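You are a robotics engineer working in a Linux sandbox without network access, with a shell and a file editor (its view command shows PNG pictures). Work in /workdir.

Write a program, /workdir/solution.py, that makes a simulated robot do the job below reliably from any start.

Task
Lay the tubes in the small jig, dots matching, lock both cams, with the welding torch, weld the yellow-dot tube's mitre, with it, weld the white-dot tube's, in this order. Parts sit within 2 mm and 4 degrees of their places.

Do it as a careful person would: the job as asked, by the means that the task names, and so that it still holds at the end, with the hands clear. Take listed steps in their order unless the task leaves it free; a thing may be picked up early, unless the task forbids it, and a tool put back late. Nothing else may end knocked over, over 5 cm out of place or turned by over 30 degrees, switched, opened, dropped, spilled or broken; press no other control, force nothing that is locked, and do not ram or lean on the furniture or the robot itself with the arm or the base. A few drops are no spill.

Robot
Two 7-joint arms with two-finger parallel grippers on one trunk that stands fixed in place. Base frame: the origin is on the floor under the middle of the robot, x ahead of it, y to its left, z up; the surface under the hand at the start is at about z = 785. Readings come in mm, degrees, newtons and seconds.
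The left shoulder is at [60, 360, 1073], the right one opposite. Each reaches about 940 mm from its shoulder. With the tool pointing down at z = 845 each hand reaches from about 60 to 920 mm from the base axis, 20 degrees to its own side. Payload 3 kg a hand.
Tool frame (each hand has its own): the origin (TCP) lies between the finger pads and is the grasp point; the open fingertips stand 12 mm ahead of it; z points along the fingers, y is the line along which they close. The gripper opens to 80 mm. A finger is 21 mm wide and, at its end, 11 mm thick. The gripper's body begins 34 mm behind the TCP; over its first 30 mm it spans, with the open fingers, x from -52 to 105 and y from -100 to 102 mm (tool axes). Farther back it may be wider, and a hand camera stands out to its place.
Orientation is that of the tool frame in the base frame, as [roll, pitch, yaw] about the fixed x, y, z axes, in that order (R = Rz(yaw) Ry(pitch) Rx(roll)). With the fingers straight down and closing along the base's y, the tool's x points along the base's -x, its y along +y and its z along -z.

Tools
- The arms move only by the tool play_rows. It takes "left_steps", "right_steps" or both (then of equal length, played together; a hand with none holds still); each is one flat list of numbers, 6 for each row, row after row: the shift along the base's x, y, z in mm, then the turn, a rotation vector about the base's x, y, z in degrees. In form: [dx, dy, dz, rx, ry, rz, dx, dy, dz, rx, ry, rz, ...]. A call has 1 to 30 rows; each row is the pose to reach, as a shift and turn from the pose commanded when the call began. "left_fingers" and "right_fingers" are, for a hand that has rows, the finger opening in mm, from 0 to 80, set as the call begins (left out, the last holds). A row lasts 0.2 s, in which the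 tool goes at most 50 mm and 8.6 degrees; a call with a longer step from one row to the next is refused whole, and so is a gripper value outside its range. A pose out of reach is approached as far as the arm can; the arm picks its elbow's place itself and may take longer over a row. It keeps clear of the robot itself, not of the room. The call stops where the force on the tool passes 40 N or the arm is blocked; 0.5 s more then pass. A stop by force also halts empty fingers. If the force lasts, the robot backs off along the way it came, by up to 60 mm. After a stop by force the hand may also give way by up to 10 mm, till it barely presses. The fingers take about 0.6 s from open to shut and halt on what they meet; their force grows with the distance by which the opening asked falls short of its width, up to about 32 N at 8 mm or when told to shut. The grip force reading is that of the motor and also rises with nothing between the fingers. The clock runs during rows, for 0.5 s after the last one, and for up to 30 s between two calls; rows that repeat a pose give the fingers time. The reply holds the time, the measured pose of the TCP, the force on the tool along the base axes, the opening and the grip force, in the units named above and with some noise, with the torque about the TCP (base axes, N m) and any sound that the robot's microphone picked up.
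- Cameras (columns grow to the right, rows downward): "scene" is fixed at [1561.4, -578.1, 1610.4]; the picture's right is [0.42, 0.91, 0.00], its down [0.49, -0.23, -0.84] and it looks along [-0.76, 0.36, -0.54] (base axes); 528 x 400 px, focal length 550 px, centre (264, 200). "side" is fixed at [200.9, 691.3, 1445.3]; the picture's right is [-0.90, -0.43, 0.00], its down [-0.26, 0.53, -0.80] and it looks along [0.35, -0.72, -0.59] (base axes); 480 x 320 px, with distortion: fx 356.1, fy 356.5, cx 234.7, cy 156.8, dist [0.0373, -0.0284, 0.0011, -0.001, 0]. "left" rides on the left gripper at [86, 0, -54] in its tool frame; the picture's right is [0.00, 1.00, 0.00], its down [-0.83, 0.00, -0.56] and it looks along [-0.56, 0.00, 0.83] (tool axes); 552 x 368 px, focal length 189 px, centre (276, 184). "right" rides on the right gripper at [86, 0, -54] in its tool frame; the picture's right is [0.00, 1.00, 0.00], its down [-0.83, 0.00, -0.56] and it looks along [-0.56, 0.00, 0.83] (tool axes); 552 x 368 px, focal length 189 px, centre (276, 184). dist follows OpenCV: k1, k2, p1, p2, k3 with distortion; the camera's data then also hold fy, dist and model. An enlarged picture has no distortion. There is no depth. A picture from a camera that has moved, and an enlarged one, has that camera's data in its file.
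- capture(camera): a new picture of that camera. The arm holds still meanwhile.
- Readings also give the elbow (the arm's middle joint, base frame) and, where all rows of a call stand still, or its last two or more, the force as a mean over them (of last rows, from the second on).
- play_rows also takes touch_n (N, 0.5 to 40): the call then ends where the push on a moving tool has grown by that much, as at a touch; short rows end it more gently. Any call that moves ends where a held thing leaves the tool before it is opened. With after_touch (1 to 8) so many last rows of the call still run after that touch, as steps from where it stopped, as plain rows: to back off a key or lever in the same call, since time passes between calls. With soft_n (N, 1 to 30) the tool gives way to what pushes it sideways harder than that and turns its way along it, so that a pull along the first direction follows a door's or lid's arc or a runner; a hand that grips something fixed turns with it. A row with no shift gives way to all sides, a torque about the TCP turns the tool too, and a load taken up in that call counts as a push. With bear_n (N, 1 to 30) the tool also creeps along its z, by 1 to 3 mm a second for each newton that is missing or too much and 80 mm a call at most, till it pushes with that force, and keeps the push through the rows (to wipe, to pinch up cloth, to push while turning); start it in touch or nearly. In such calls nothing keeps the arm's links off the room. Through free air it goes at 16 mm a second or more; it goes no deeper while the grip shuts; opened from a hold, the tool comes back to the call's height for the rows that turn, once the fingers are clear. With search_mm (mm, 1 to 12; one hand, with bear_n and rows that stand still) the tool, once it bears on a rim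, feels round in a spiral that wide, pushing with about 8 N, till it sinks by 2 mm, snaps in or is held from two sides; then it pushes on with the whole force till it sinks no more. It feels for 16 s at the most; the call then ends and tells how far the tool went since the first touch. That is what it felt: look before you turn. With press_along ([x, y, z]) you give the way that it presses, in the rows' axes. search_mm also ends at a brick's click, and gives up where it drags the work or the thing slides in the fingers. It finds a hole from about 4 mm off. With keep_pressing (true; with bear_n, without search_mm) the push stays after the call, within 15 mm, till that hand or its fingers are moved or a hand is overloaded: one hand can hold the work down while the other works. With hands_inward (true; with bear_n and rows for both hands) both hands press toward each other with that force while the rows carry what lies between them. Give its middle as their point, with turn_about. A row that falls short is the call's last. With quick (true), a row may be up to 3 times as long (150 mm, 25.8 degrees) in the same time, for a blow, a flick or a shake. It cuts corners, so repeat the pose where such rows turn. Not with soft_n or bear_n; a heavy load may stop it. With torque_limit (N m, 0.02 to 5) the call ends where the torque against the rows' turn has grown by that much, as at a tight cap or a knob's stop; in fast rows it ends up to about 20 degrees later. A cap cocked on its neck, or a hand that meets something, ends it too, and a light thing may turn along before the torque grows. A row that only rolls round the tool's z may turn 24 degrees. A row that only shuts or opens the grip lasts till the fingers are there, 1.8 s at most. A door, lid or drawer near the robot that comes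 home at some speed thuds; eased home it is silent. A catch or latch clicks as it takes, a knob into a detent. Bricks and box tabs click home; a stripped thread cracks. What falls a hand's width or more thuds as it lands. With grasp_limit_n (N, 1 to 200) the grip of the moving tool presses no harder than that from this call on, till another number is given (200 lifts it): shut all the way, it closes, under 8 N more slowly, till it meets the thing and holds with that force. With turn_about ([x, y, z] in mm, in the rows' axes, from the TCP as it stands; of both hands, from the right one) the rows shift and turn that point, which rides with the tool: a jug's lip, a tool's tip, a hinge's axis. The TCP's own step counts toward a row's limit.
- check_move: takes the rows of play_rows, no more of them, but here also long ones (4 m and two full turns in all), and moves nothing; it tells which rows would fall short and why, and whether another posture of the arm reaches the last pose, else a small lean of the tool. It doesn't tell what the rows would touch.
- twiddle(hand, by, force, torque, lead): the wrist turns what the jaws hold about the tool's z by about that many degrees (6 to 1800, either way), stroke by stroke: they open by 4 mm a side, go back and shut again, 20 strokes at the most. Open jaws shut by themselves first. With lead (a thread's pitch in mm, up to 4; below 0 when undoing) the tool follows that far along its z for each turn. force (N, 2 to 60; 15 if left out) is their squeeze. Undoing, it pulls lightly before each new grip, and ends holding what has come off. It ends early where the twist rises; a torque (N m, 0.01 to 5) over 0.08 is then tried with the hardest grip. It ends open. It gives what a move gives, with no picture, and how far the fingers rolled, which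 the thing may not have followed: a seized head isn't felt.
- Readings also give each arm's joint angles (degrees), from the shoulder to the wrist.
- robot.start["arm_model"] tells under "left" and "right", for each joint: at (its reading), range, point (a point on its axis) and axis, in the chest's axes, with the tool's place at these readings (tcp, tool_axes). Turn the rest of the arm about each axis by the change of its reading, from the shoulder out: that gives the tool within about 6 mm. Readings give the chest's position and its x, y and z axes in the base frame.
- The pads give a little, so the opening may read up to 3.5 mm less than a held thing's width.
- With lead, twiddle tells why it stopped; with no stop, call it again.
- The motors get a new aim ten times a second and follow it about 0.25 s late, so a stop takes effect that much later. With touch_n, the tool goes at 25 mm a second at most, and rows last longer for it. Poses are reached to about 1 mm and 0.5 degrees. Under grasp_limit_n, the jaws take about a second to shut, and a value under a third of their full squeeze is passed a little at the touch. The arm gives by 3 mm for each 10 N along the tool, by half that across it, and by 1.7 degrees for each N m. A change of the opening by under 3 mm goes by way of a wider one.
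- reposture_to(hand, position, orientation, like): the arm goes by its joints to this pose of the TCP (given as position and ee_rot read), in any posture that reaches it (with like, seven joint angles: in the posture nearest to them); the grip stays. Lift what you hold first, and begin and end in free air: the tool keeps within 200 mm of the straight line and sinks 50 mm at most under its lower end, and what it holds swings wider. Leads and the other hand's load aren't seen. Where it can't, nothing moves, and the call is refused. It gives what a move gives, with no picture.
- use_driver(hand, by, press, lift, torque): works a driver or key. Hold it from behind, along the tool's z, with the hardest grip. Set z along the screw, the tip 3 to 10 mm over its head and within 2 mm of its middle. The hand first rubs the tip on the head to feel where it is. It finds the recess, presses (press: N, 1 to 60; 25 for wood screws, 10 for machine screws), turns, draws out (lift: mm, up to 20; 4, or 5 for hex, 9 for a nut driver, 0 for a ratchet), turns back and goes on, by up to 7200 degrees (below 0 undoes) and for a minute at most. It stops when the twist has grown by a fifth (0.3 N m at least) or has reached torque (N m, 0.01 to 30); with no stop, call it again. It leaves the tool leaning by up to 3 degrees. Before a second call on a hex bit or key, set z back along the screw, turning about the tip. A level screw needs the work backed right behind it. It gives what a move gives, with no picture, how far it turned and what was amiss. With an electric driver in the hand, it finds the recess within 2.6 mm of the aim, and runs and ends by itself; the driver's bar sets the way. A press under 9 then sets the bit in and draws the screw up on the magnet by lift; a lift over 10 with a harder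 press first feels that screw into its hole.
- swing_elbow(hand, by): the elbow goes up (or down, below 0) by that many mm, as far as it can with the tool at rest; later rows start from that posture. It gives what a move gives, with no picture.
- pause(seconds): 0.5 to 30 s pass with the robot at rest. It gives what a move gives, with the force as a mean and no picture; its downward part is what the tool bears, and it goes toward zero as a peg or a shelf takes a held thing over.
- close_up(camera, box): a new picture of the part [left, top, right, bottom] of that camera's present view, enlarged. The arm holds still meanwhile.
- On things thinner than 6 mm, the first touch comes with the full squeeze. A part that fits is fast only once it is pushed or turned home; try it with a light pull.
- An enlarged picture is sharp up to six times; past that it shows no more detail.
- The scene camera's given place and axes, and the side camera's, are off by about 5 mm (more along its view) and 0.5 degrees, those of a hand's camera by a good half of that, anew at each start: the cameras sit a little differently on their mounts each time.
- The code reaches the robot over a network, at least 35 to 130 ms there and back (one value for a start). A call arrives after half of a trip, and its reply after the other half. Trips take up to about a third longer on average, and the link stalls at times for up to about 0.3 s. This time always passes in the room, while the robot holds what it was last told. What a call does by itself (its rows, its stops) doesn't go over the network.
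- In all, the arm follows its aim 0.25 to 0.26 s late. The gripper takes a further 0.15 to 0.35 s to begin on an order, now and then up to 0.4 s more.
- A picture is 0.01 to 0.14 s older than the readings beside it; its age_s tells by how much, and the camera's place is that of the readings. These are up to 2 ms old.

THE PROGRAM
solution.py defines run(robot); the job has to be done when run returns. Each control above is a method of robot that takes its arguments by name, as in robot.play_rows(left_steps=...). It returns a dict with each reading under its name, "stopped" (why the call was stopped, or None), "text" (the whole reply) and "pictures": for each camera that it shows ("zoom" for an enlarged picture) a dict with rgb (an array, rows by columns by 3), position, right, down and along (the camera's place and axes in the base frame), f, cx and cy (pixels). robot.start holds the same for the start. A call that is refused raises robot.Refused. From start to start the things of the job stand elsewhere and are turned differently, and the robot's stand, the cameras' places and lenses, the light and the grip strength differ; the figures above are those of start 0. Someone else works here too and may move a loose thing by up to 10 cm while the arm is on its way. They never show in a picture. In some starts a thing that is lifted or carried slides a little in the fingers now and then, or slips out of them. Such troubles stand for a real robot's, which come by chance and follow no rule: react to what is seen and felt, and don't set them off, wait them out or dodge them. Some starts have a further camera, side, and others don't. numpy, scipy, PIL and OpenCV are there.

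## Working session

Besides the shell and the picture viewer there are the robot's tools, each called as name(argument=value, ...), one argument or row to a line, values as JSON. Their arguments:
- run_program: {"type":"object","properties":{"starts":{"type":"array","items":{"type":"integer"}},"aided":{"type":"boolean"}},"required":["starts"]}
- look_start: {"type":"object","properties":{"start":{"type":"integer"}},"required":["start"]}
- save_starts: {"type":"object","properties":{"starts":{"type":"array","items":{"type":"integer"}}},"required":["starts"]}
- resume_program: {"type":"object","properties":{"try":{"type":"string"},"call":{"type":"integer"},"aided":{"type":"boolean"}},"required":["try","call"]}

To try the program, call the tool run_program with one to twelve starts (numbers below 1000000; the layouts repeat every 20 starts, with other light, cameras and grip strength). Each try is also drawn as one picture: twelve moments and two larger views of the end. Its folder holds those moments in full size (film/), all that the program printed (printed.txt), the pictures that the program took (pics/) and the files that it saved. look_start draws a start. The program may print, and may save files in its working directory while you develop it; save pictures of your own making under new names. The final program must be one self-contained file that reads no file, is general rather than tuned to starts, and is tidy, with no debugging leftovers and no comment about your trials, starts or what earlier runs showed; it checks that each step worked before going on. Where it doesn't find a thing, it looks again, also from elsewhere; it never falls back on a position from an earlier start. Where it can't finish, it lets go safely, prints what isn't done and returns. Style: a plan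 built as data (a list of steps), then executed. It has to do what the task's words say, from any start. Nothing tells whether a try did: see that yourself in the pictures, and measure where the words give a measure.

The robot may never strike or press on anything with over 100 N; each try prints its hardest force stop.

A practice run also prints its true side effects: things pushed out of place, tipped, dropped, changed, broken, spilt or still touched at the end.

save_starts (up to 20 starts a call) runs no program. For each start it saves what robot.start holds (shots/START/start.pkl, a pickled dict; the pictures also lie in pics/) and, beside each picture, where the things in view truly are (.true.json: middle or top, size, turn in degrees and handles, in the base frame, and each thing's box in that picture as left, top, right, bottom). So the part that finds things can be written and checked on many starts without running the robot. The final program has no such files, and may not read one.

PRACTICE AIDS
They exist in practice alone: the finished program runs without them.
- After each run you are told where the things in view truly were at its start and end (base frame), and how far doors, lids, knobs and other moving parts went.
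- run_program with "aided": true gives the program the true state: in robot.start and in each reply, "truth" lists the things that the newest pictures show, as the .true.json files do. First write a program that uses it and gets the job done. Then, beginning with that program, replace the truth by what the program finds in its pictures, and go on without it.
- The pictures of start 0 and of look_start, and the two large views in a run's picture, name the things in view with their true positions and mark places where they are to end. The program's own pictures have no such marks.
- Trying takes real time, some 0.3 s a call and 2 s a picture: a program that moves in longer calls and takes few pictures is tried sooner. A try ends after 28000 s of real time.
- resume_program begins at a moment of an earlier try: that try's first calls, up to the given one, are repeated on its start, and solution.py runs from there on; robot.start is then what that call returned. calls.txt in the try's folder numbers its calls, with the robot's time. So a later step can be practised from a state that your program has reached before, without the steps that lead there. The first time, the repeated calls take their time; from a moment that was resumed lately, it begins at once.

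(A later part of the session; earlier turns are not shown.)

```bash
cd /workdir && cat src/h_job.py
```

```text
# ---------------------------------------------------------------- the job

ATTEMPTS = 5
PART_OPENING = 35.0
CARRY_HEIGHT = 52.0
TORCH_GRIP = Pose([13.0, 0.0, 1.5], rotation(z=180))
TWIST_PIVOT = np.array([-10.5, 0.0, -1.5])
TRIGGER_OPENING = 70.0
# Where a left finger waits, 3 mm off the trigger, in the torch's frame; it pushes along the tool's -y.
TRIGGER_SPOT = Pose([-14.0, 30.0, 2.0], rotation(z=-10) @ DOWN)
FINGER_IN_TOOL = Pose([-8.0, 32.0, 0.0])
TRIGGER_READY, TRIGGER_PRESSED = 4.2, 10.0
STAND_OFF = Pose([0.0, 0.0, -260.0])
TIP_HEIGHT = 1.5
SEAM_LENGTH = SECTION * np.sqrt(2)
SEAM_MARGIN = 1.2
# The arc must not burn between calls, so the rows of one call set the pace along a seam.
WELD_STEP = (SEAM_LENGTH - 2 * SEAM_MARGIN) / (MAX_ROWS - 2)


def torch_turn(heading, pitch, roll, lean=0.0):
    """Orientation of the torch: tail to `heading`, raised by `pitch`, trigger rolled under, tail leant right."""
    return rotation(z=heading) @ rotation(y=-pitch) @ rotation(x=180 + roll) @ rotation(y=lean)


class Job:
    def __init__(self, robot):
        self.rig = Rig(robot)
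        self.left, self.right = self.rig.left, self.rig.right
        self.jig = None
        self.cable_on_jig = False
        self.places = {}
        self.seated = set()
        self.torch_home = None
        self.torch_in_hand = None
        self.screw_in_hand = None
        self.trigger_depth = TRIGGER_PRESSED

    # ------------------------------------------------------------ finding the jig

    def park(self, hand):
        hand.travel(Pose([540.0, 440.0 * hand.sign, CLEAR_Z + 150], DOWN))

    def find_jig(self):
        self.park(self.left)
        for x, y, yaw in [(560, -120, 20), (640, 40, 50), (450, -40, 0), (600, -320, -20)]:
            view = self.right.look(np.array([x, y, TABLE_Z]), 400, yaw, 12, radius=280)
            self.jig = search_jig(view, (x, y), 300, 300)
            if self.jig is not None:
                break
        else:
            raise Setback('the jig was not found')
        views = self.calibrate(self.right, [(210, 0, 35), (200, -50, 20), (190, 110, 20)])
        self.cable_on_jig = np.mean([cable_across(view, self.jig) for view in views]) > 0.5

    def calibrate(self, hand, viewpoints):
        """Measure the hand's camera and the jig together, with more pictures while they disagree."""
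        middle, pictures = self.jig @ [0, 45, 0], []
        for extra_turn in (0, 25, -25):
            for distance, yaw, slant in viewpoints:
                pictures.append(hand.look(middle, distance, hand.azimuth(middle) + yaw + extra_turn, slant).picture)
            result = calibrate(pictures, self.jig)
            if result is not None:
                hand.mount, self.jig = result
                return [View(picture, hand.mount) for picture in pictures]
        raise Setback("the jig's dots could not be measured")

    def clear_jig(self):
        """Get the right arm out of the way, and with it the torch's cable if that lies on the jig."""
        if self.cable_on_jig:
            self.take_torch()
        else:
            self.park(self.right)

    def measure_jig(self):
        self.calibrate(self.left, [(200, 60, 22), (220, 0, 45), (190, -55, 25), (190, -125, 20)])

    # ------------------------------------------------------------ laying the parts

    def find_part(self, part):
        """Where a loose part lies: as seen earlier, else from a look over the table, else over the jig."""
        for spot in ([-20, 390, 15], [0, 130, 15]):
            if part not in self.places:
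                middle = self.jig @ spot
                views = [self.left.look(middle, 370, yaw, slant, radius=240)
                         for yaw, slant in [(-160, 25), (-90, 30), (20, 22)]]
                found = {other: search_part(views, other, middle) for other in PARTS if other not in self.seated}
                self.places.update({other: pose for other, pose in found.items() if pose})
        return self.places.pop(part, None)

    def choose_grip(self, part, pose):
        """Tool pose in the part's frame; it leans toward the shoulder where the seat is far off."""
        def grip(side, lean):
            along = 0.0 if part is BAR else -8.0 - lean
            return Pose([along, 0.0, 11.5], rotation(y=-lean) @ rotation(z=side) @ DOWN)

        seat = self.jig @ part.seat
        side = min((0, 180) if part is BAR else (0,), key=lambda side: max(
            abs(self.left.wrist_roll(place @ grip(side, 0)) + 45) for place in (pose, seat)))
        lean = next((lean for lean in range(0, 15, 2) if self.left.spare_reach(seat @ grip(side, lean)) > 20), 15)
        return grip(side, lean)

    def pick_part(self, part, pose):
        """Take hold of a part after a last look at it; returns the grip, or None if it isn't held."""
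        hand, grip = self.left, self.choose_grip(part, pose)
        hand.untwist()
        above = (pose @ grip).raised(32)
        if not hand.travel(above, fingers=PART_OPENING):
            if not (hand.straighten(above.raised(120)) and hand.move(above)):
                return None
        pose = sight_part(hand.picture(), part, pose)
        if pose is None:
            return None
        hand.move((pose @ grip).raised(20), exact=True)
        if hand.feel_toward(pose @ grip, 8, step=5) > 3:
            return None
        hand.set_fingers(0)
        if abs(hand.gap - SECTION) > 3:
            hand.set_fingers(PART_OPENING)
            return None
        return pose.inverse @ hand.pose

    def holds_part(self):
        return abs(self.left.gap - SECTION) < 3

    def look_at_grip(self, part, grip):
        """The grip as the camera sees it now."""
        view = self.left.picture()
        pose = self.left.pose @ grip.inverse
        pose, _ = fit([Edges(view, 4.0)], part.shape, pose, (4, 0, 2, 0, 3, 0), grip.p)
        pose, quality = fit([Edges(view, 1.2)], part.shape, pose, (1, 0.3, 0.7, 0.3, 1, 0.2), grip.p)
        return pose.inverse @ self.left.pose

    def seat_part(self, part, grip):
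        """Carry the held part to its slot and lower it in; False if it didn't go down."""
        hand, seat = self.left, self.jig @ part.seat
        back = self.jig.R[:, 1]
        lead, slack = (2.5, 2.5) if part is BAR else (5.0, 1.5)
        over = (seat @ grip).shifted(lead * back).raised(CARRY_HEIGHT)
        hand.move(hand.pose.at_height(over.p[2]), over, speed=35)
        for shift in (0.0, -1.2, 1.2):
            if not self.holds_part():
                return False
            grip = self.look_at_grip(part, grip)
            down = (seat @ grip).shifted((slack + shift) * back)
            near = down.shifted((lead - slack) * back)
            if hand.move(near.raised(35), near.raised(20), down.raised(20), speed=10, exact=True, touch_n=10):
                if hand.feel_toward(down.raised(-2), 10) < 4:
                    if part is BAR:
                        hand.feel_toward(hand.pose.shifted(-(slack + shift + 1.5) * back).raised(0.5), 4, step=1.5)
                    return True
            hand.move(over, speed=15)
        return False

    def is_seated(self, part, view):
        seat = self.jig @ part.seat
        pose = sight_part(view, part, seat)
        if pose is None:
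            return False
        x, y, _ = self.jig.inverse @ pose.p - part.seat.p
        return abs(x) < 2.0 and -2.0 < y < (2.0 if part is BAR else 4.5) and seat.gap_to(pose)[1] < 3

    def lay(self, part):
        for _ in range(ATTEMPTS):
            pose = self.find_part(part)
            grip = pose and self.pick_part(part, pose)
            if not grip:
                continue
            if not self.seat_part(part, grip) and self.holds_part():
                self.left.move(self.left.pose.at_height(CLEAR_Z), (pose @ grip).at_height(CLEAR_Z), (pose @ grip).raised(20))
                self.left.feel_toward((pose @ grip).raised(-3), 6)
            self.left.set_fingers(PART_OPENING)
            self.left.move(self.left.pose.raised(35), speed=15)
            if self.is_seated(part, self.left.picture()):
                self.seated.add(part)
                return
        raise Setback(f'the {part.name} could not be seated')

    # ------------------------------------------------------------ locking the cams

    def lock(self, cam):
        hand = self.left

        def grip(angle):
            return self.jig @ cam.knob(angle) @ Pose([0, 0, 3.5], rotation(z=90 - 90 * cam.side) @ DOWN)

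        def seen_angle():
            return cam_angle(hand.picture(), self.jig, cam)[0]

        hand.untwist()
        hand.travel(grip(0).at_height(CLEAR_Z), fingers=30)
        for _ in range(3):
            angle = max(seen_angle(), 0.0)
            if angle > 84:
                return
            hand.move(grip(angle).raised(25), exact=True)
            if hand.feel_toward(grip(angle), 8, step=5) < 3:
                hand.set_fingers(0)
                if 14 < hand.gap < 21:
                    hand.follow([grip(a) for a in np.linspace(angle, 91.5, 29)] + [grip(91.5)])
                hand.set_fingers(30)
            hand.move(hand.pose.at_height(CLEAR_Z), speed=25)
        if seen_angle() <= 84:
            raise Setback(f'the {cam.colour} cam did not lock')

    def check_parts(self):
        unseen = PARTS
        for yaw, slant in [(-90, 45), (-60, 25), (-125, 25)]:
            view = self.left.look(self.jig @ [0, 40, SECTION], 170, yaw, slant)
            unseen = [part for part in unseen if not self.is_seated(part, view)]
            if not unseen:
                return
        raise Setback(f'the {unseen[0].name} is off its place')

    # ------------------------------------------------------------ handling the torch

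    def find_torch(self):
        middle = self.jig @ [-30, -230, 15]
        for yaw, slant in [(20, 8), (80, 15), (-40, 15)]:
            view = self.right.look(middle, 400, yaw, slant, radius=290)
            pose, quality = search_torch([view], middle, 220, 240)
            if quality > 0.42:
                return pose
        return None

    def holds_torch(self):
        return self.torch_in_hand is not None and abs(self.right.gap - 2 * HANDLE_RADIUS + 2.5) < 4

    def pick_torch(self):
        hand = self.right
        self.torch_in_hand = self.screw_in_hand = None
        self.park(self.left)
        pose = self.find_torch()
        if pose is None:
            return
        pose = Pose(pose.p, torch_turn(pose.yaw, 0, 0))
        hand.travel((pose @ TORCH_GRIP).raised(55), fingers=60)
        view = hand.picture()
        pose, _ = fit([Edges(view, 3.0)], HANDLE, pose, (4, 3, 0, 0, 0, 2))
        pose, quality = fit([Edges(view, 1.5)], HANDLE, pose, (2, 1, 0, 0, 0, 0.5))
        if quality < 0.4:
            return
        hand.move((pose @ TORCH_GRIP).raised(35))
        if hand.feel_toward(pose @ TORCH_GRIP, 10, step=5) < 4:
            hand.set_fingers(0)
            self.torch_in_hand = TORCH_GRIP.inverse
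        if self.holds_torch():
            self.torch_home = self.torch_home or pose
            hand.move(*self.lifting_path(pose), speed=22, turn=6)
        if not self.holds_torch():
            hand.set_fingers(60)

    def lifting_path(self, rest):
        """Tool poses that raise the torch and only then stand it up, so that its cable unwinds."""
        place, heading = (rest @ TORCH_GRIP).p, rest.yaw
        stages = [(50, heading, 4, 0), (130, heading, 8, 0), (200, heading, 14, 40),
                  (250, heading - 5, 22, 80), (330, self.jig.yaw + 14, 44, 90)]
        return [Pose(place + [0, 0, rise], torch_turn(*angles) @ TORCH_GRIP.R) for rise, *angles in stages]

    def track_torch(self):
        """Follow the torch in the fingers by the screw on its handle; False if it has to be measured anew."""
        pivot = Pose(TWIST_PIVOT)
        view = View(self.right.picture().picture, self.right.mount, pivot.inverse @ CAMERA_IN_TOOL)
        before, seen = self.screw_in_hand, find_screw(view)
        self.screw_in_hand = seen
        if seen is None:
            return False
        if before is not None:
            eye, ray = view.pose.p, unit(seen - view.pose.p)
            swung = eye - ray * (ray @ eye + np.sqrt(max((ray @ eye) ** 2 - eye @ eye + before @ before, 0)))
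            if abs(swung[1] - before[1]) < 1.2 and norm(swung - seen) < 1.3:
                swing = Pose(R=Rotation.from_rotvec(np.cross(unit(before), unit(swung))).as_matrix())
                self.torch_in_hand, self.screw_in_hand = pivot @ swing @ pivot.inverse @ self.torch_in_hand, swung
                return True
        square = pivot.inverse @ TORCH_GRIP.inverse
        along, _, aside = square @ SCREW
        slide = np.sqrt(max(seen[0] ** 2 + seen[2] ** 2 - aside ** 2, 0)) - along
        twist = bearing([along + slide, aside]) - bearing(seen[[0, 2]])
        self.torch_in_hand = (pivot @ Pose(R=rotation(y=twist)) @ Pose(R=rotation(z=bearing([along, seen[1]])))
                              @ square.shifted([slide, 0, 0]))
        return False

    def take_torch(self):
        for _ in range(ATTEMPTS):
            if not self.holds_torch():
                self.pick_torch()
        if not self.holds_torch():
            raise Setback('the torch could not be picked up')

    @property
    def twist(self):
        """Degrees by which the torch has turned in the fingers, its nozzle toward the right hand's camera."""
        return bearing([-self.torch_in_hand.R[0, 0], self.torch_in_hand.R[2, 0]])

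    @property
    def tip(self):
        return self.right.pose @ self.torch_in_hand @ WIRE_TIP

    def torch_at(self, tip, turn):
        """Tool pose that puts the wire's tip at a point."""
        return Pose(tip, turn) @ Pose(-WIRE_TIP) @ self.torch_in_hand.inverse

    def put_torch_back(self):
        hand, down = self.right, self.torch_home @ TORCH_GRIP
        self.park(self.left)
        hand.move(*self.lifting_path(self.torch_home)[:0:-1], down.raised(90), speed=22, turn=6)
        hand.feel_toward(down.raised(-2), 15, step=5)
        hand.set_fingers(60)
        self.torch_in_hand = None
        hand.move(hand.pose.raised(100), speed=25)

    def withdraw(self):
        self.park(self.left)
        self.park(self.right)

    # ------------------------------------------------------------ welding

    def seam_point(self, part, along, height=TIP_HEIGHT):
        """A point over the top of a tube's mitre, `along` mm from the frame's outer corner."""
        inward = along / np.sqrt(2)
        return self.jig @ [np.sign(part.seat.p[0]) * (80 - inward), inward - 12.5, SECTION + height]

    def welding_turn(self, part):
        """The stance of the torch that strains its cable least while both hands reach the whole seam."""
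        def cost(stance):
            heading, pitch, lean = stance
            torches = [Pose(self.seam_point(part, along), turn(stance)) @ Pose(-WIRE_TIP) for along in (-5, SEAM_LENGTH)]
            spare = min(min(self.right.spare_reach(torch @ self.torch_in_hand.inverse),
                            self.left.spare_reach(torch @ TRIGGER_SPOT @ FINGER_IN_TOOL.inverse)) for torch in torches)
            return pitch + abs(lean - 6 + 0.6 * self.twist) + 0.6 * abs(heading - 12) + 10 * max(20 - spare, 0)

        def turn(stance):
            return torch_turn(self.jig.yaw + stance[0], stance[1], 90, stance[2])

        return turn(min(product(range(0, 25, 4), range(44, 69, 4), range(-6, 19, 3)), key=cost))

    def face_torch(self, goal, opening):
        """Bring the left hand level with the torch, then straight toward it until 50 mm short of a pose."""
        hand, far = self.left, goal @ STAND_OFF
        hand.move(Pose(far.p, hand.pose.R), fingers=opening)
        return hand.reposture(far, [100, 80, -105]) and hand.move(goal @ Pose([0, 0, -50]), speed=35)

    def back_away(self):
        """Draw the level left hand straight back from the torch and turn its fingers down."""
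        hand = self.left
        hand.move(hand.pose @ STAND_OFF, speed=30)
        hand.straighten(Pose(hand.pose.p, rotation(z=-60) @ DOWN))

    def square_torch(self):
        """Push the torch's tail back with the left fingertips, after the cable has turned it in the fingers."""
        goal = self.right.pose @ TORCH_GRIP.inverse @ Pose([56.0, 0.0, HANDLE_RADIUS + 8], DOWN)
        if self.face_torch(goal, 0):
            self.left.feel_toward(goal, 14, step=4)
        self.back_away()
        self.torch_in_hand, self.screw_in_hand = TORCH_GRIP.inverse, None
        self.track_torch()

    def hover(self, part):
        """Hold the torch over a seam until it rests in the fingers; False if it doesn't."""
        spot = self.seam_point(part, SEAM_LENGTH / 2, 40)
        self.track_torch()
        for _ in range(ATTEMPTS):
            station = self.torch_at(spot, self.welding_turn(part))
            if not self.right.move(station, speed=25, turn=5) or not self.holds_torch():
                return False
            tracked = self.track_torch()
            if self.screw_in_hand is None or self.twist > 8:
                self.square_torch()
            elif tracked and norm(self.tip - spot) < 6:
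                return True
        return False

    def measure_tip(self):
        """Refine how the torch sits in the right hand from two views by the left camera; False if it can't."""
        hand, torch = self.left, self.right.pose @ self.torch_in_hand
        middle = torch @ (WIRE_TIP - 45 * NOZZLE_AXIS)
        hand.untwist()
        views = [hand.look(middle, 325, hand.azimuth(middle) + yaw, 52, radius=80, above=0) for yaw in (12, -48)]
        if not self.track_torch() or norm(self.tip - torch @ WIRE_TIP) > 1.5:
            return False
        for blur, shape, scale in [(6.0, SWAN_NECK, 1.0), (3.0, SWAN_NECK, 0.4), (1.5, NOZZLE, 0.15)]:
            edges = [Edges(view, blur) for view in views]
            torch, _ = fit(edges, shape, torch, scale * np.array([2.5, 0, 0, 2, 1.5, 1.2]), TORCH_GRIP.p)
        if min(match([one], NOZZLE, torch) for one in edges) < 0.3:
            return False
        self.torch_in_hand = self.right.pose.inverse @ torch
        return True

    def trigger_pose(self, push, turn=None):
        """Left tool pose with the trigger pushed; the right fingers centre the handle exactly."""
        torch = self.torch_in_hand.shifted([0, -(self.torch_in_hand @ TORCH_GRIP.p)[1], 0])
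        spot = self.right.pose @ torch @ TRIGGER_SPOT
        return Pose(spot.p, spot.R if turn is None else turn) @ FINGER_IN_TOOL.inverse @ Pose([0, -push, 0])

    def guide_torch(self, shifts, pushes):
        """Shift both hands together, row by row, with the trigger pushed as listed."""
        left = [self.trigger_pose(push, self.left.pose.R).shifted(shift) for push, shift in zip(pushes, shifts)]
        return self.rig.play({self.right: [self.right.pose.shifted(shift) for shift in shifts], self.left: left})

    def line_up(self, part, along):
        """Bring the tip to a spot of the seam, arriving in the direction of travel as the joints stick a little."""
        spot = self.seam_point(part, along)
        run_up = spot - self.seam_point(part, along - 6)
        for tolerance in (0.0, 0.6, 0.7, 0.8, 1.0, 1.2, 1.5):
            if not self.track_torch() or not self.holds_torch():
                return False
            miss = spot - self.tip
            if norm(miss * [1, 1, 0.4]) < tolerance:
                return True
            way = np.linspace(np.zeros(3), miss - run_up, int(min(norm(miss) / 3, 20)) + 3)[1:]
            if not self.guide_torch([*way, *np.linspace(miss - run_up, miss, 7)[1:]],
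                                    [2.0] * len(way) + [*np.linspace(2.0, TRIGGER_READY, 6)]):
                return False
        return False

    def weld_run(self, part, start, end):
        """One pull of the trigger along a stretch of a seam; the push is deepened if the switch didn't click."""
        spots = np.r_[np.linspace(start, end, round((end - start) / WELD_STEP) + 1), end]
        pushes = [self.trigger_depth + 1] + [self.trigger_depth] * (len(spots) - 2) + [TRIGGER_READY]
        self.guide_torch([self.seam_point(part, spot) - self.seam_point(part, start) for spot in spots], pushes)
        if 'click' not in self.rig.readings['text']:
            self.trigger_depth += 0.8

    def weld_stretches(self, part, stretches):
        """Lay a left finger on the trigger and weld stretches of a seam; False if no run was made."""
        turn, runs = (self.right.pose @ self.torch_in_hand).R, 0
        if self.right.move(self.torch_at(self.seam_point(part, stretches[0][0], 12), turn), speed=10, touch_n=5):
            rest = self.trigger_pose(0)
            if self.face_torch(rest, TRIGGER_OPENING) and self.left.feel_toward(rest, 5, step=5) < 3:
                while runs < len(stretches) and self.line_up(part, stretches[runs][0]):
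                    self.weld_run(part, *stretches[runs])
                    runs += 1
                self.left.move(self.left.pose @ Pose([0, TRIGGER_READY, 0]))
            self.back_away()
        self.right.move(self.right.pose.raised(30), self.right.pose.shifted([0, -90, 50]), speed=20)
        return runs > 0

    def bare_stretches(self, part):
        """The stretches of a seam that show no bead from either of two sides."""
        spots = np.arange(1.0, SEAM_LENGTH - 1)
        seam = np.array([self.seam_point(part, spot, 0.5) for spot in spots])
        covered = np.zeros(len(spots), bool)
        for yaw, slant in [(-90, 36), (-60, 28)]:
            covered |= bead_shows(self.left.look(seam.mean(0), 220, yaw, slant, radius=30), seam)
            gaps = np.flatnonzero(np.diff(np.r_[True, covered, True])).reshape(-1, 2)
            stretches = [(max(spots[first], SEAM_MARGIN), spots[past - 1]) for first, past in gaps if past - first > 2]
            if not stretches:
                break
        self.left.move(self.left.pose.shifted([0, 150, 80]))
        return stretches

    def weld(self, part):
        stretches, failures = [(SEAM_MARGIN, SEAM_LENGTH - SEAM_MARGIN)], 0
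        for _ in range(ATTEMPTS + 2):
            self.take_torch()
            if self.hover(part) and self.measure_tip() and self.weld_stretches(part, stretches):
                stretches = self.bare_stretches(part)
                if not stretches:
                    return
            else:
                failures += 1
                if failures % 2 == 0 and self.holds_torch():
                    self.put_torch_back()
        raise Setback(f"the {part.name}'s mitre could not be welded")


PLAN = [
    ('find the jig', Job.find_jig),
    ('clear the way to the jig', Job.clear_jig),
    ('measure the jig', Job.measure_jig),
    ('lay the red-dot bar', Job.lay, BAR),
    ('lay the yellow-dot tube', Job.lay, YELLOW),
    ('lay the white-dot tube', Job.lay, WHITE),
    ('lock the yellow cam', Job.lock, YELLOW_CAM),
    ('lock the white cam', Job.lock, WHITE_CAM),
    ('check the parts', Job.check_parts),
    ('take the torch', Job.take_torch),
    ("weld the yellow-dot tube's mitre", Job.weld, YELLOW),
    ("weld the white-dot tube's mitre", Job.weld, WHITE),
    ('put the torch back', Job.put_torch_back),
    ('take the hands clear', Job.withdraw),
]


def run(robot):
    job = Job(robot)
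    for number, (title, action, *arguments) in enumerate(PLAN):
        try:
            action(job, *arguments)
        except (Setback, robot.Refused) as reason:
            print(f'Stopped: {reason}. Not done: ' + '; '.join(step[0] for step in PLAN[number:]) + '.')
            return
    print('The job is done.')
```

```bash
cd /workdir && cat src/a_core.py src/g_arms.py src/d_parts.py src/c_shapes.py
```

```text
from itertools import product

import cv2
import numpy as np
from scipy.optimize import least_squares
from scipy.spatial.transform import Rotation


# ---------------------------------------------------------------- geometry

def rotation(x=0.0, y=0.0, z=0.0):
    """Matrix of a rotation vector given in degrees."""
    return Rotation.from_rotvec([x, y, z], degrees=True).as_matrix()


def rotation_vector(matrix):
    return Rotation.from_matrix(matrix).as_rotvec(degrees=True)


def norm(vector):
    return float(np.linalg.norm(vector))


def unit(vectors):
    vectors = np.asarray(vectors, float)
    return vectors / np.maximum(np.linalg.norm(vectors, axis=-1, keepdims=True), 1e-9)


def wrap(angle):
    return (angle + 180.0) % 360.0 - 180.0


def bearing(vector):
    return float(np.degrees(np.arctan2(vector[1], vector[0])))


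class Pose:
    """A rigid frame; `pose @ other` chains frames or maps points."""

    def __init__(self, p=(0.0, 0.0, 0.0), R=None):
        self.p = np.array(p, float)
        self.R = np.eye(3) if R is None else R

    def __matmul__(self, other):
        if isinstance(other, Pose):
            return Pose(self.p + self.R @ other.p, self.R @ other.R)
        return np.asarray(other, float) @ self.R.T + self.p

    @property
    def inverse(self):
        return Pose(-self.R.T @ self.p, self.R.T)

    @property
    def yaw(self):
        return bearing(self.R[:, 0])

    def shifted(self, vector):
        return Pose(self.p + vector, self.R)

    def raised(self, dz):
        return self.shifted([0.0, 0.0, dz])

    def at_height(self, z):
        return self.raised(z - self.p[2])

    def gap_to(self, other):
        """Distance in mm and angle in degrees to another pose."""
        return norm(other.p - self.p), norm(rotation_vector(other.R @ self.R.T))


DOWN = np.diag([-1.0, 1.0, -1.0])
CAMERA_PITCH = 34.2
CAMERA_IN_TOOL = Pose([86.0, 0.0, -54.4], rotation(y=-CAMERA_PITCH) @ rotation(z=90))


# ---------------------------------------------------------------- pictures

class View:
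    """A picture with its camera, corrected by `mount`: shift, turn and focal error."""

    def __init__(self, picture, mount, stated=None):
        self.picture = picture
        self.rgb = picture['rgb']
        stated = stated or Pose(picture['position'], np.c_[picture['right'], picture['down'], picture['along']])
        self.pose = stated @ Pose(mount[:3], rotation(*mount[3:6]))
        self.f = picture['f'] * (1.0 + mount[6] / 100.0)
        self.centre = np.array([picture['cx'], picture['cy']])

    def project(self, points):
        local = (np.asarray(points, float) - self.pose.p) @ self.pose.R
        return local[..., :2] / np.maximum(local[..., 2:], 1e-3) * self.f + self.centre

    def rays(self, pixels):
        flat = (np.asarray(pixels, float) - self.centre) / self.f
        return unit(np.concatenate([flat, np.ones_like(flat[..., :1])], -1) @ self.pose.R.T)

    def sample(self, image, points):
        """Values of an image of this view at 3-D points; zero outside the picture."""
        pixels = (self.project(points) - 0.5).astype(np.float32)
        grid = pixels.reshape(-1, pixels.shape[-2], 2)
        values = cv2.remap(image, grid, None, cv2.INTER_LINEAR)
        return values.reshape(pixels.shape[:-1] + image.shape[2:])


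# ---------------------------------------------------------------- the arms

class Setback(Exception):
    """A step could not be done."""


MAX_ROWS = 30
CLEAR_Z = TABLE_Z + 120.0
WRIST = np.array([0.0, 0.0, -207.0])


def viewpoint(target, distance, yaw, slant, above):
    """Tool pose whose camera sees `target` `slant` degrees off the vertical and `above` its own axis."""
    R = rotation(z=yaw) @ rotation(y=CAMERA_PITCH - slant - above) @ DOWN
    sight = rotation(z=yaw) @ rotation(y=-slant) @ [0.0, 0.0, -1.0]
    return Pose(target - distance * sight - R @ CAMERA_IN_TOOL.p, R)


class Rig:
    """The robot and its latest readings."""

    def __init__(self, robot):
        self.robot, self.readings = robot, robot.start
        self.left, self.right = Hand(self, 'left'), Hand(self, 'right')

    def play(self, paths, **options):
        """Run one call along {hand: poses}; False if it was stopped."""
        for hand, poses in paths.items():
            now = hand.pose
            rows = [np.r_[pose.p - now.p, rotation_vector(pose.R @ now.R.T)] for pose in poses]
            options[hand.side + '_steps'] = np.concatenate(rows).tolist()
        self.readings = self.robot.play_rows(**options)
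        return not self.readings['stopped']


class Hand:
    """One arm with its gripper and camera."""

    def __init__(self, rig, side):
        self.rig, self.side, self.sign = rig, side, 1 if side == 'left' else -1
        self.shoulder = np.array(rig.readings['chest position']) + [60.0, 360.0 * self.sign, 0.0]
        self.mount = np.zeros(7)

    def reading(self, name):
        return self.rig.readings[f'{self.side}_{name}']

    @property
    def pose(self):
        turn = Rotation.from_euler('xyz', self.reading('ee_rot'), degrees=True)
        return Pose(self.reading('position'), turn.as_matrix())

    @property
    def gap(self):
        return self.reading('finger_gap')

    def azimuth(self, point):
        return bearing(point - self.shoulder)

    def wrist_roll(self, pose):
        """About what the last joint reads at a pose, within the turn that it can make."""
        return wrap(self.sign * (bearing(pose.R[:, 1]) - 90 - self.azimuth(pose.p)) + 45) - 45

    def spare_reach(self, pose):
        """How far, in mm, the arm is from being stretched at a pose."""
        wrist = pose @ WRIST - self.shoulder
        along = wrist @ pose.R[:, 2]
        return 719.0 - np.hypot(along, norm(wrist - along * pose.R[:, 2]) - 88.0)

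    def route(self, goals, speed, turn):
        """Rows through the goals, easing into each, the way round that the wrist allows."""
        start, rows = self.pose, []
        joint = self.reading('joint angles')[6]
        roll = joint + wrap(self.wrist_roll(start) - joint)
        for goal in goals:
            spin = wrap(bearing(goal.R[:, 1]) - bearing(start.R[:, 1]))
            roll += self.sign * (spin - self.azimuth(goal.p) + self.azimuth(start.p))
            if abs(spin) > 30:
                unwind = 360 * round((self.wrist_roll(goal) - roll) / 360)
                roll, spin = roll + unwind, spin + self.sign * unwind
            tilt = rotation_vector(rotation(z=-spin) @ goal.R @ start.R.T)
            count = int(1.5 * max(norm(goal.p - start.p) / speed, (abs(spin) + norm(tilt)) / turn)) + 1
            for t in np.arange(1, count + 1) / count:
                s = t * t * (3 - 2 * t)
                rows.append(Pose(start.p + s * (goal.p - start.p),
                                 rotation(z=s * spin) @ rotation(*(s * tilt)) @ start.R))
            start = goal
        return rows

    def follow(self, rows, fingers=None, **options):
        """Play any number of rows; False if they were stopped or the arm fell well short."""
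        if fingers is not None:
            options[self.side + '_fingers'] = fingers
        calls = -(-len(rows) // MAX_ROWS)
        size = -(-len(rows) // calls)
        for first in range(0, len(rows), size):
            chunk = rows[first:first + size]
            distance, angle = self.pose.gap_to(chunk[0])
            if distance > 49 or angle > 8.5:
                chunk = (self.route(chunk[:1], 45, 8) + chunk[1:])[:MAX_ROWS]
            if not self.rig.play({self: chunk}, **options) or not self.is_at(chunk[-1], 15, 8):
                return False
        return True

    def is_at(self, pose, distance, angle):
        return all(np.less(self.pose.gap_to(pose), (distance, angle)))

    def move(self, *goals, speed=45.0, turn=8.0, exact=False, **options):
        """Go through the goals in straight lines; False if the hand didn't get there."""
        arrived = self.follow(self.route(goals, speed, turn) + [goals[-1]], **options)
        for _ in range(2 if exact else 0):
            if arrived and not self.is_at(goals[-1], 0.4, 0.2):
                arrived = self.follow([goals[-1]] * 2, **options)
        return arrived

    def feel_toward(self, goal, force, step=3.0):
        """Go slowly toward a pose till something is touched; returns the distance left."""
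        start = self.pose
        count = int(norm(goal.p - start.p) / step) + 1
        self.follow([Pose(start.p + (goal.p - start.p) * (k + 1) / count, goal.R) for k in range(count)],
                    touch_n=force)
        return norm(goal.p - self.pose.p)

    def set_fingers(self, opening):
        self.follow([self.pose] * 4, fingers=opening)

    def travel(self, goal, **options):
        """Take the empty hand to a pose, passing over what stands on the table."""
        start = self.pose
        stops = [pose.at_height(CLEAR_Z) for pose in (start, goal) if pose.p[2] < CLEAR_Z - 5]
        arrived = self.move(*stops, goal, **options)
        if self.rig.readings['stopped']:
            raise Setback(f'the {self.side} arm met something on its way')
        return arrived

    def reposture(self, goal, wrist):
        """Reach a pose by way of the joints, elbow on top and the last three near `wrist`; False if refused."""
        like = [-self.sign * self.azimuth(goal @ WRIST), 20, 0, 110, *wrist]
        try:
            self.rig.readings = self.rig.robot.reposture_to(
                hand=self.side, position=goal.p.tolist(), like=like,
                orientation=Rotation.from_matrix(goal.R).as_euler('xyz', degrees=True).tolist())
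        except self.rig.robot.Refused:
            return False
        return True

    def straighten(self, goal):
        """Reach a pose high up, fingers down, in the arm's plain posture; False if refused."""
        self.move(self.pose.at_height(max(self.pose.p[2], goal.p[2])))
        return self.reposture(goal, [0, 55, self.wrist_roll(goal)])

    def untwist(self):
        """Bring the shoulder back to its plain posture if it has wound up."""
        if abs(self.reading('joint angles')[2]) > 60:
            self.straighten(self.pose.at_height(max(self.pose.p[2], CLEAR_Z + 100)))

    def picture(self, around=None, radius=0.0):
        """A view from rest: the whole picture, or enlarged to a ball round a point."""
        self.rig.readings = self.rig.robot.pause(seconds=0.5)
        if around is None:
            return View(self.rig.robot.capture(camera=self.side)['pictures'][self.side], self.mount)
        ball = (self.pose @ CAMERA_IN_TOOL).inverse @ (around + radius * np.vstack([np.eye(3), -np.eye(3)]))
        pixels = np.clip(ball[:, :2] / np.maximum(ball[:, 2:], 1) * 189.3 + [276, 184], 0, [552, 368])
        if np.ptp(pixels, axis=0).min() < 20:
            return self.picture()
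        box = np.r_[pixels.min(0), pixels.max(0)].astype(int).tolist()
        return View(self.rig.robot.close_up(camera=self.side, box=box)['pictures']['zoom'], self.mount)

    def look(self, target, distance, yaw, slant, radius=None, above=15.0):
        """Go to a viewpoint, drawn in if it is out of reach, and take a picture."""
        goal = viewpoint(target, distance, yaw, slant, above)
        while self.spare_reach(goal) < 20:
            goal = goal.shifted(10 * unit(self.shoulder - goal.p))
        self.travel(goal)
        return self.picture(target, radius) if radius else self.picture()


# ---------------------------------------------------------------- the three parts

class Part:
    """A mitred square tube: x runs along it, z out of its dotted face; `seat` is in the jig's frame."""

    def __init__(self, name, colour, corners, seat):
        self.name, self.colour, self.seat = name, colour, seat
        self.shape = Tube(corners)


BAR = Part('red-dot bar', 'red', [(-80, -12.5), (80, -12.5), (55, 12.5), (-55, 12.5)],
           Pose([0, 0, 12.5]))
YELLOW = Part('yellow-dot tube', 'yellow', [(-70, -12.5), (70, -12.5), (45, 12.5), (-70, 12.5)],
              Pose([-67.5, 57.5, 12.5], rotation(z=-90)))
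WHITE = Part('white-dot tube', 'white', [(-70, -12.5), (45, -12.5), (70, 12.5), (-70, 12.5)],
             Pose([67.5, 57.5, 12.5], rotation(z=-90)))
PARTS = (BAR, YELLOW, WHITE)
DOT_IN_PART = np.array([0.0, 0.0, SECTION / 2 + PAINT])


def peaks(strength, count, spacing):
    """Indices of the highest separate peaks of a map."""
    tops = np.argwhere((strength == cv2.dilate(strength, np.ones((spacing, spacing)))) & (strength > 0))
    return sorted(map(tuple, tops), key=lambda index: -strength[index])[:count]


def search_part(views, part, centre):
    """Pose of a part that lies with its dot up, flat on the table or else propped on something; or None."""
    step, edges = 2.0, [Edges(view, 1.2) for view in views]
    for heights, tilts, freedom in [([0], [0], 0), (range(0, 51, 5), range(-30, 31, 6), 1)]:
        dots = []
        for height in heights:
            grid = plane_grid([*centre[:2], TABLE_Z + SECTION + PAINT + height], 220, 260, step)
            strength = cv2.GaussianBlur(sum(dot_map(view, part.colour, grid, step) for view in views), (0, 0), 1.5)
            dots += [(strength[index], grid[index]) for index in peaks(strength, 4, 9) if strength[index] > 0.3]
        angles = list(product(range(0, 360, 3), tilts))
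        turns = Rotation.from_euler('ZY', angles, degrees=True)
        moves, found = np.c_[-turns.apply(DOT_IN_PART), turns.as_rotvec(degrees=True)], []
        for _, dot in sorted(dots, key=lambda item: -item[0])[:4 + 8 * freedom]:
            best = moves[matches(edges, part.shape, Pose(dot), moves).argmax()]
            rough = Pose(dot + best[:3], rotation(*best[3:]))
            spread = (1.5, 1.5, 2 * freedom, 6 * freedom, 3 * freedom, 1.5)
            found += [fit(edges, part.shape, rough @ Pose(R=rotation(z=flip)), spread, DOT_IN_PART, 6 + 6 * freedom)
                      for flip in (0, 180)]
        pose, quality = max(found, key=lambda item: item[1], default=(None, 0.0))
        if quality > 0.42:
            return pose
    return None


def sight_part(view, part, guess):
    """Pose of a part close to `guess`, by its dot or, where glare hides that, by its outline alone; or None."""
    dot = dot_centre(view, part.colour, guess @ DOT_IN_PART)
    if dot is None:
        pose, _ = fit([Edges(view, 3.0)], part.shape, guess, (2, 1.5, 0, 0, 0, 1))
        pose, quality = fit([Edges(view, 1.2)], part.shape, pose, (0.7, 0.5, 0, 0, 0, 0.5))
        return pose if quality > 0.45 else None
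    guess = guess.shifted(dot - guess @ DOT_IN_PART)
    pose, quality = fit([Edges(view, 1.2)], part.shape, guess, (0, 0, 0, 0, 0, 1.5))
    return pose if quality > 0.25 else None


# ---------------------------------------------------------------- shapes and their outlines

SECTION = 25.0
WALL = 1.5


class Tube:
    """The edges of a square tube along x with a dot on top, from its outline in plan, listed anticlockwise."""

    def __init__(self, corners):
        corners = np.c_[corners, np.zeros(len(corners))]
        spans = np.roll(corners, -1, 0) - corners
        up = np.array([0.0, 0.0, 1.0])
        sides = unit(np.cross(spans, up))
        edges = []
        for i, (corner, span, side) in enumerate(zip(corners, spans, sides)):
            top = corner + SECTION / 2 * up
            edges += [(top, span, side, up), (top - SECTION * up, span, side, -up),
                      (top, -SECTION * up, side, sides[i - 1])]
            if span[1]:
                across, down = np.array([span, -SECTION * up]) * (1 - 2 * WALL / SECTION)
                first = corner + (span - across - down) / 2
                edges += [(first, across, side, side), (first + down, across, side, side),
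                          (first, down, side, side), (first + across, down, side, side)]
        rows = []
        for start, span, face, other in edges:
            count = int(min(norm(span) / 2.5, 24))
            rows += [(start + span * (k + 1) / (count + 1), unit(span), face, other) for k in range(count)]
        for angle in range(0, 360, 15):
            spoke, tangent, _ = rotation(z=angle).T
            rows.append((DOT_RADIUS * spoke + (SECTION / 2 + PAINT) * up, tangent, up, up))
        self.points, self.tangents, self.faces, self.others = np.moveaxis(np.array(rows), 1, 0)

    def outline(self, eye):
        """Points and directions of the edges that show from `eye`."""
        sight = unit(eye - self.points)
        shown = np.maximum((sight * self.faces).sum(1), (sight * self.others).sum(1)) > 0.05
        return self.points[shown], self.tangents[shown]


class Edges:
    """The edges in a view, for telling how well a shape at some pose lies on them."""

    def __init__(self, view, blur):
        self.view = view
        shade = cv2.GaussianBlur(np.log(view.rgb.astype(np.float32) + 25), (0, 0), blur)
        gx, gy = (cv2.Sobel(shade, -1, *order, scale=blur / 8) for order in ((1, 0), (0, 1)))
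        self.tensor = np.dstack([(gx * gx).mean(2), (gx * gy).mean(2), (gy * gy).mean(2)])

    def strengths(self, points, tangents):
        """From 0 to 1: how clear an edge runs through each point in the given direction."""
        tx, ty = np.moveaxis(unit(self.view.project(points + tangents) - self.view.project(points)), -1, 0)
        xx, xy, yy = np.moveaxis(self.view.sample(self.tensor, points), -1, 0)
        along = xx * tx * tx + 2 * xy * tx * ty + yy * ty * ty
        across = np.sqrt(np.maximum(xx + yy - 5 * along, 0))
        return across / (across + 0.04)


def matches(edges, shape, pose, moves):
    """How well the shape lies on the edges after each move (shift and turn in its own frame)."""
    turns = pose.R @ Rotation.from_rotvec(moves[:, 3:], degrees=True).as_matrix()
    turns, places = turns.transpose(0, 2, 1), (pose @ moves[:, :3])[:, None]
    total = 0.0
    for one in edges:
        points, tangents = shape.outline(pose.inverse @ one.view.pose.p)
        total = total + one.strengths(points @ turns + places, tangents @ turns).mean(1)
    return total / len(edges)


def match(edges, shape, pose):
    return float(matches(edges, shape, pose, np.zeros((1, 6)))[0])


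def fit(edges, shape, pose, spread, about=(0.0, 0.0, 0.0), rounds=10, count=160):
    """The best pose near `pose`, and its match, by a narrowing random search.

    `spread` gives the likely shifts and turns in the shape's frame; the turns go round `about`."""
    rng = np.random.default_rng(0)
    root, about = np.diag(np.array(spread, float)), np.array(about)
    for _ in range(rounds):
        tries = rng.normal(size=(count, len(root))) @ root * (np.arange(count) > 0)[:, None]
        moves = tries.copy()
        moves[:, :3] += about - Rotation.from_rotvec(tries[:, 3:], degrees=True).apply(about)
        best = np.argsort(-matches(edges, shape, pose, moves))[:count // 10]
        pose = pose @ Pose(moves[best[0], :3], rotation(*moves[best[0], 3:]))
        root = np.linalg.qr(np.vstack([0.35 * root, 0.8 * (tries[best] - tries[best[0]]) / np.sqrt(len(best))]))[1]
    return pose, match(edges, shape, pose)
```

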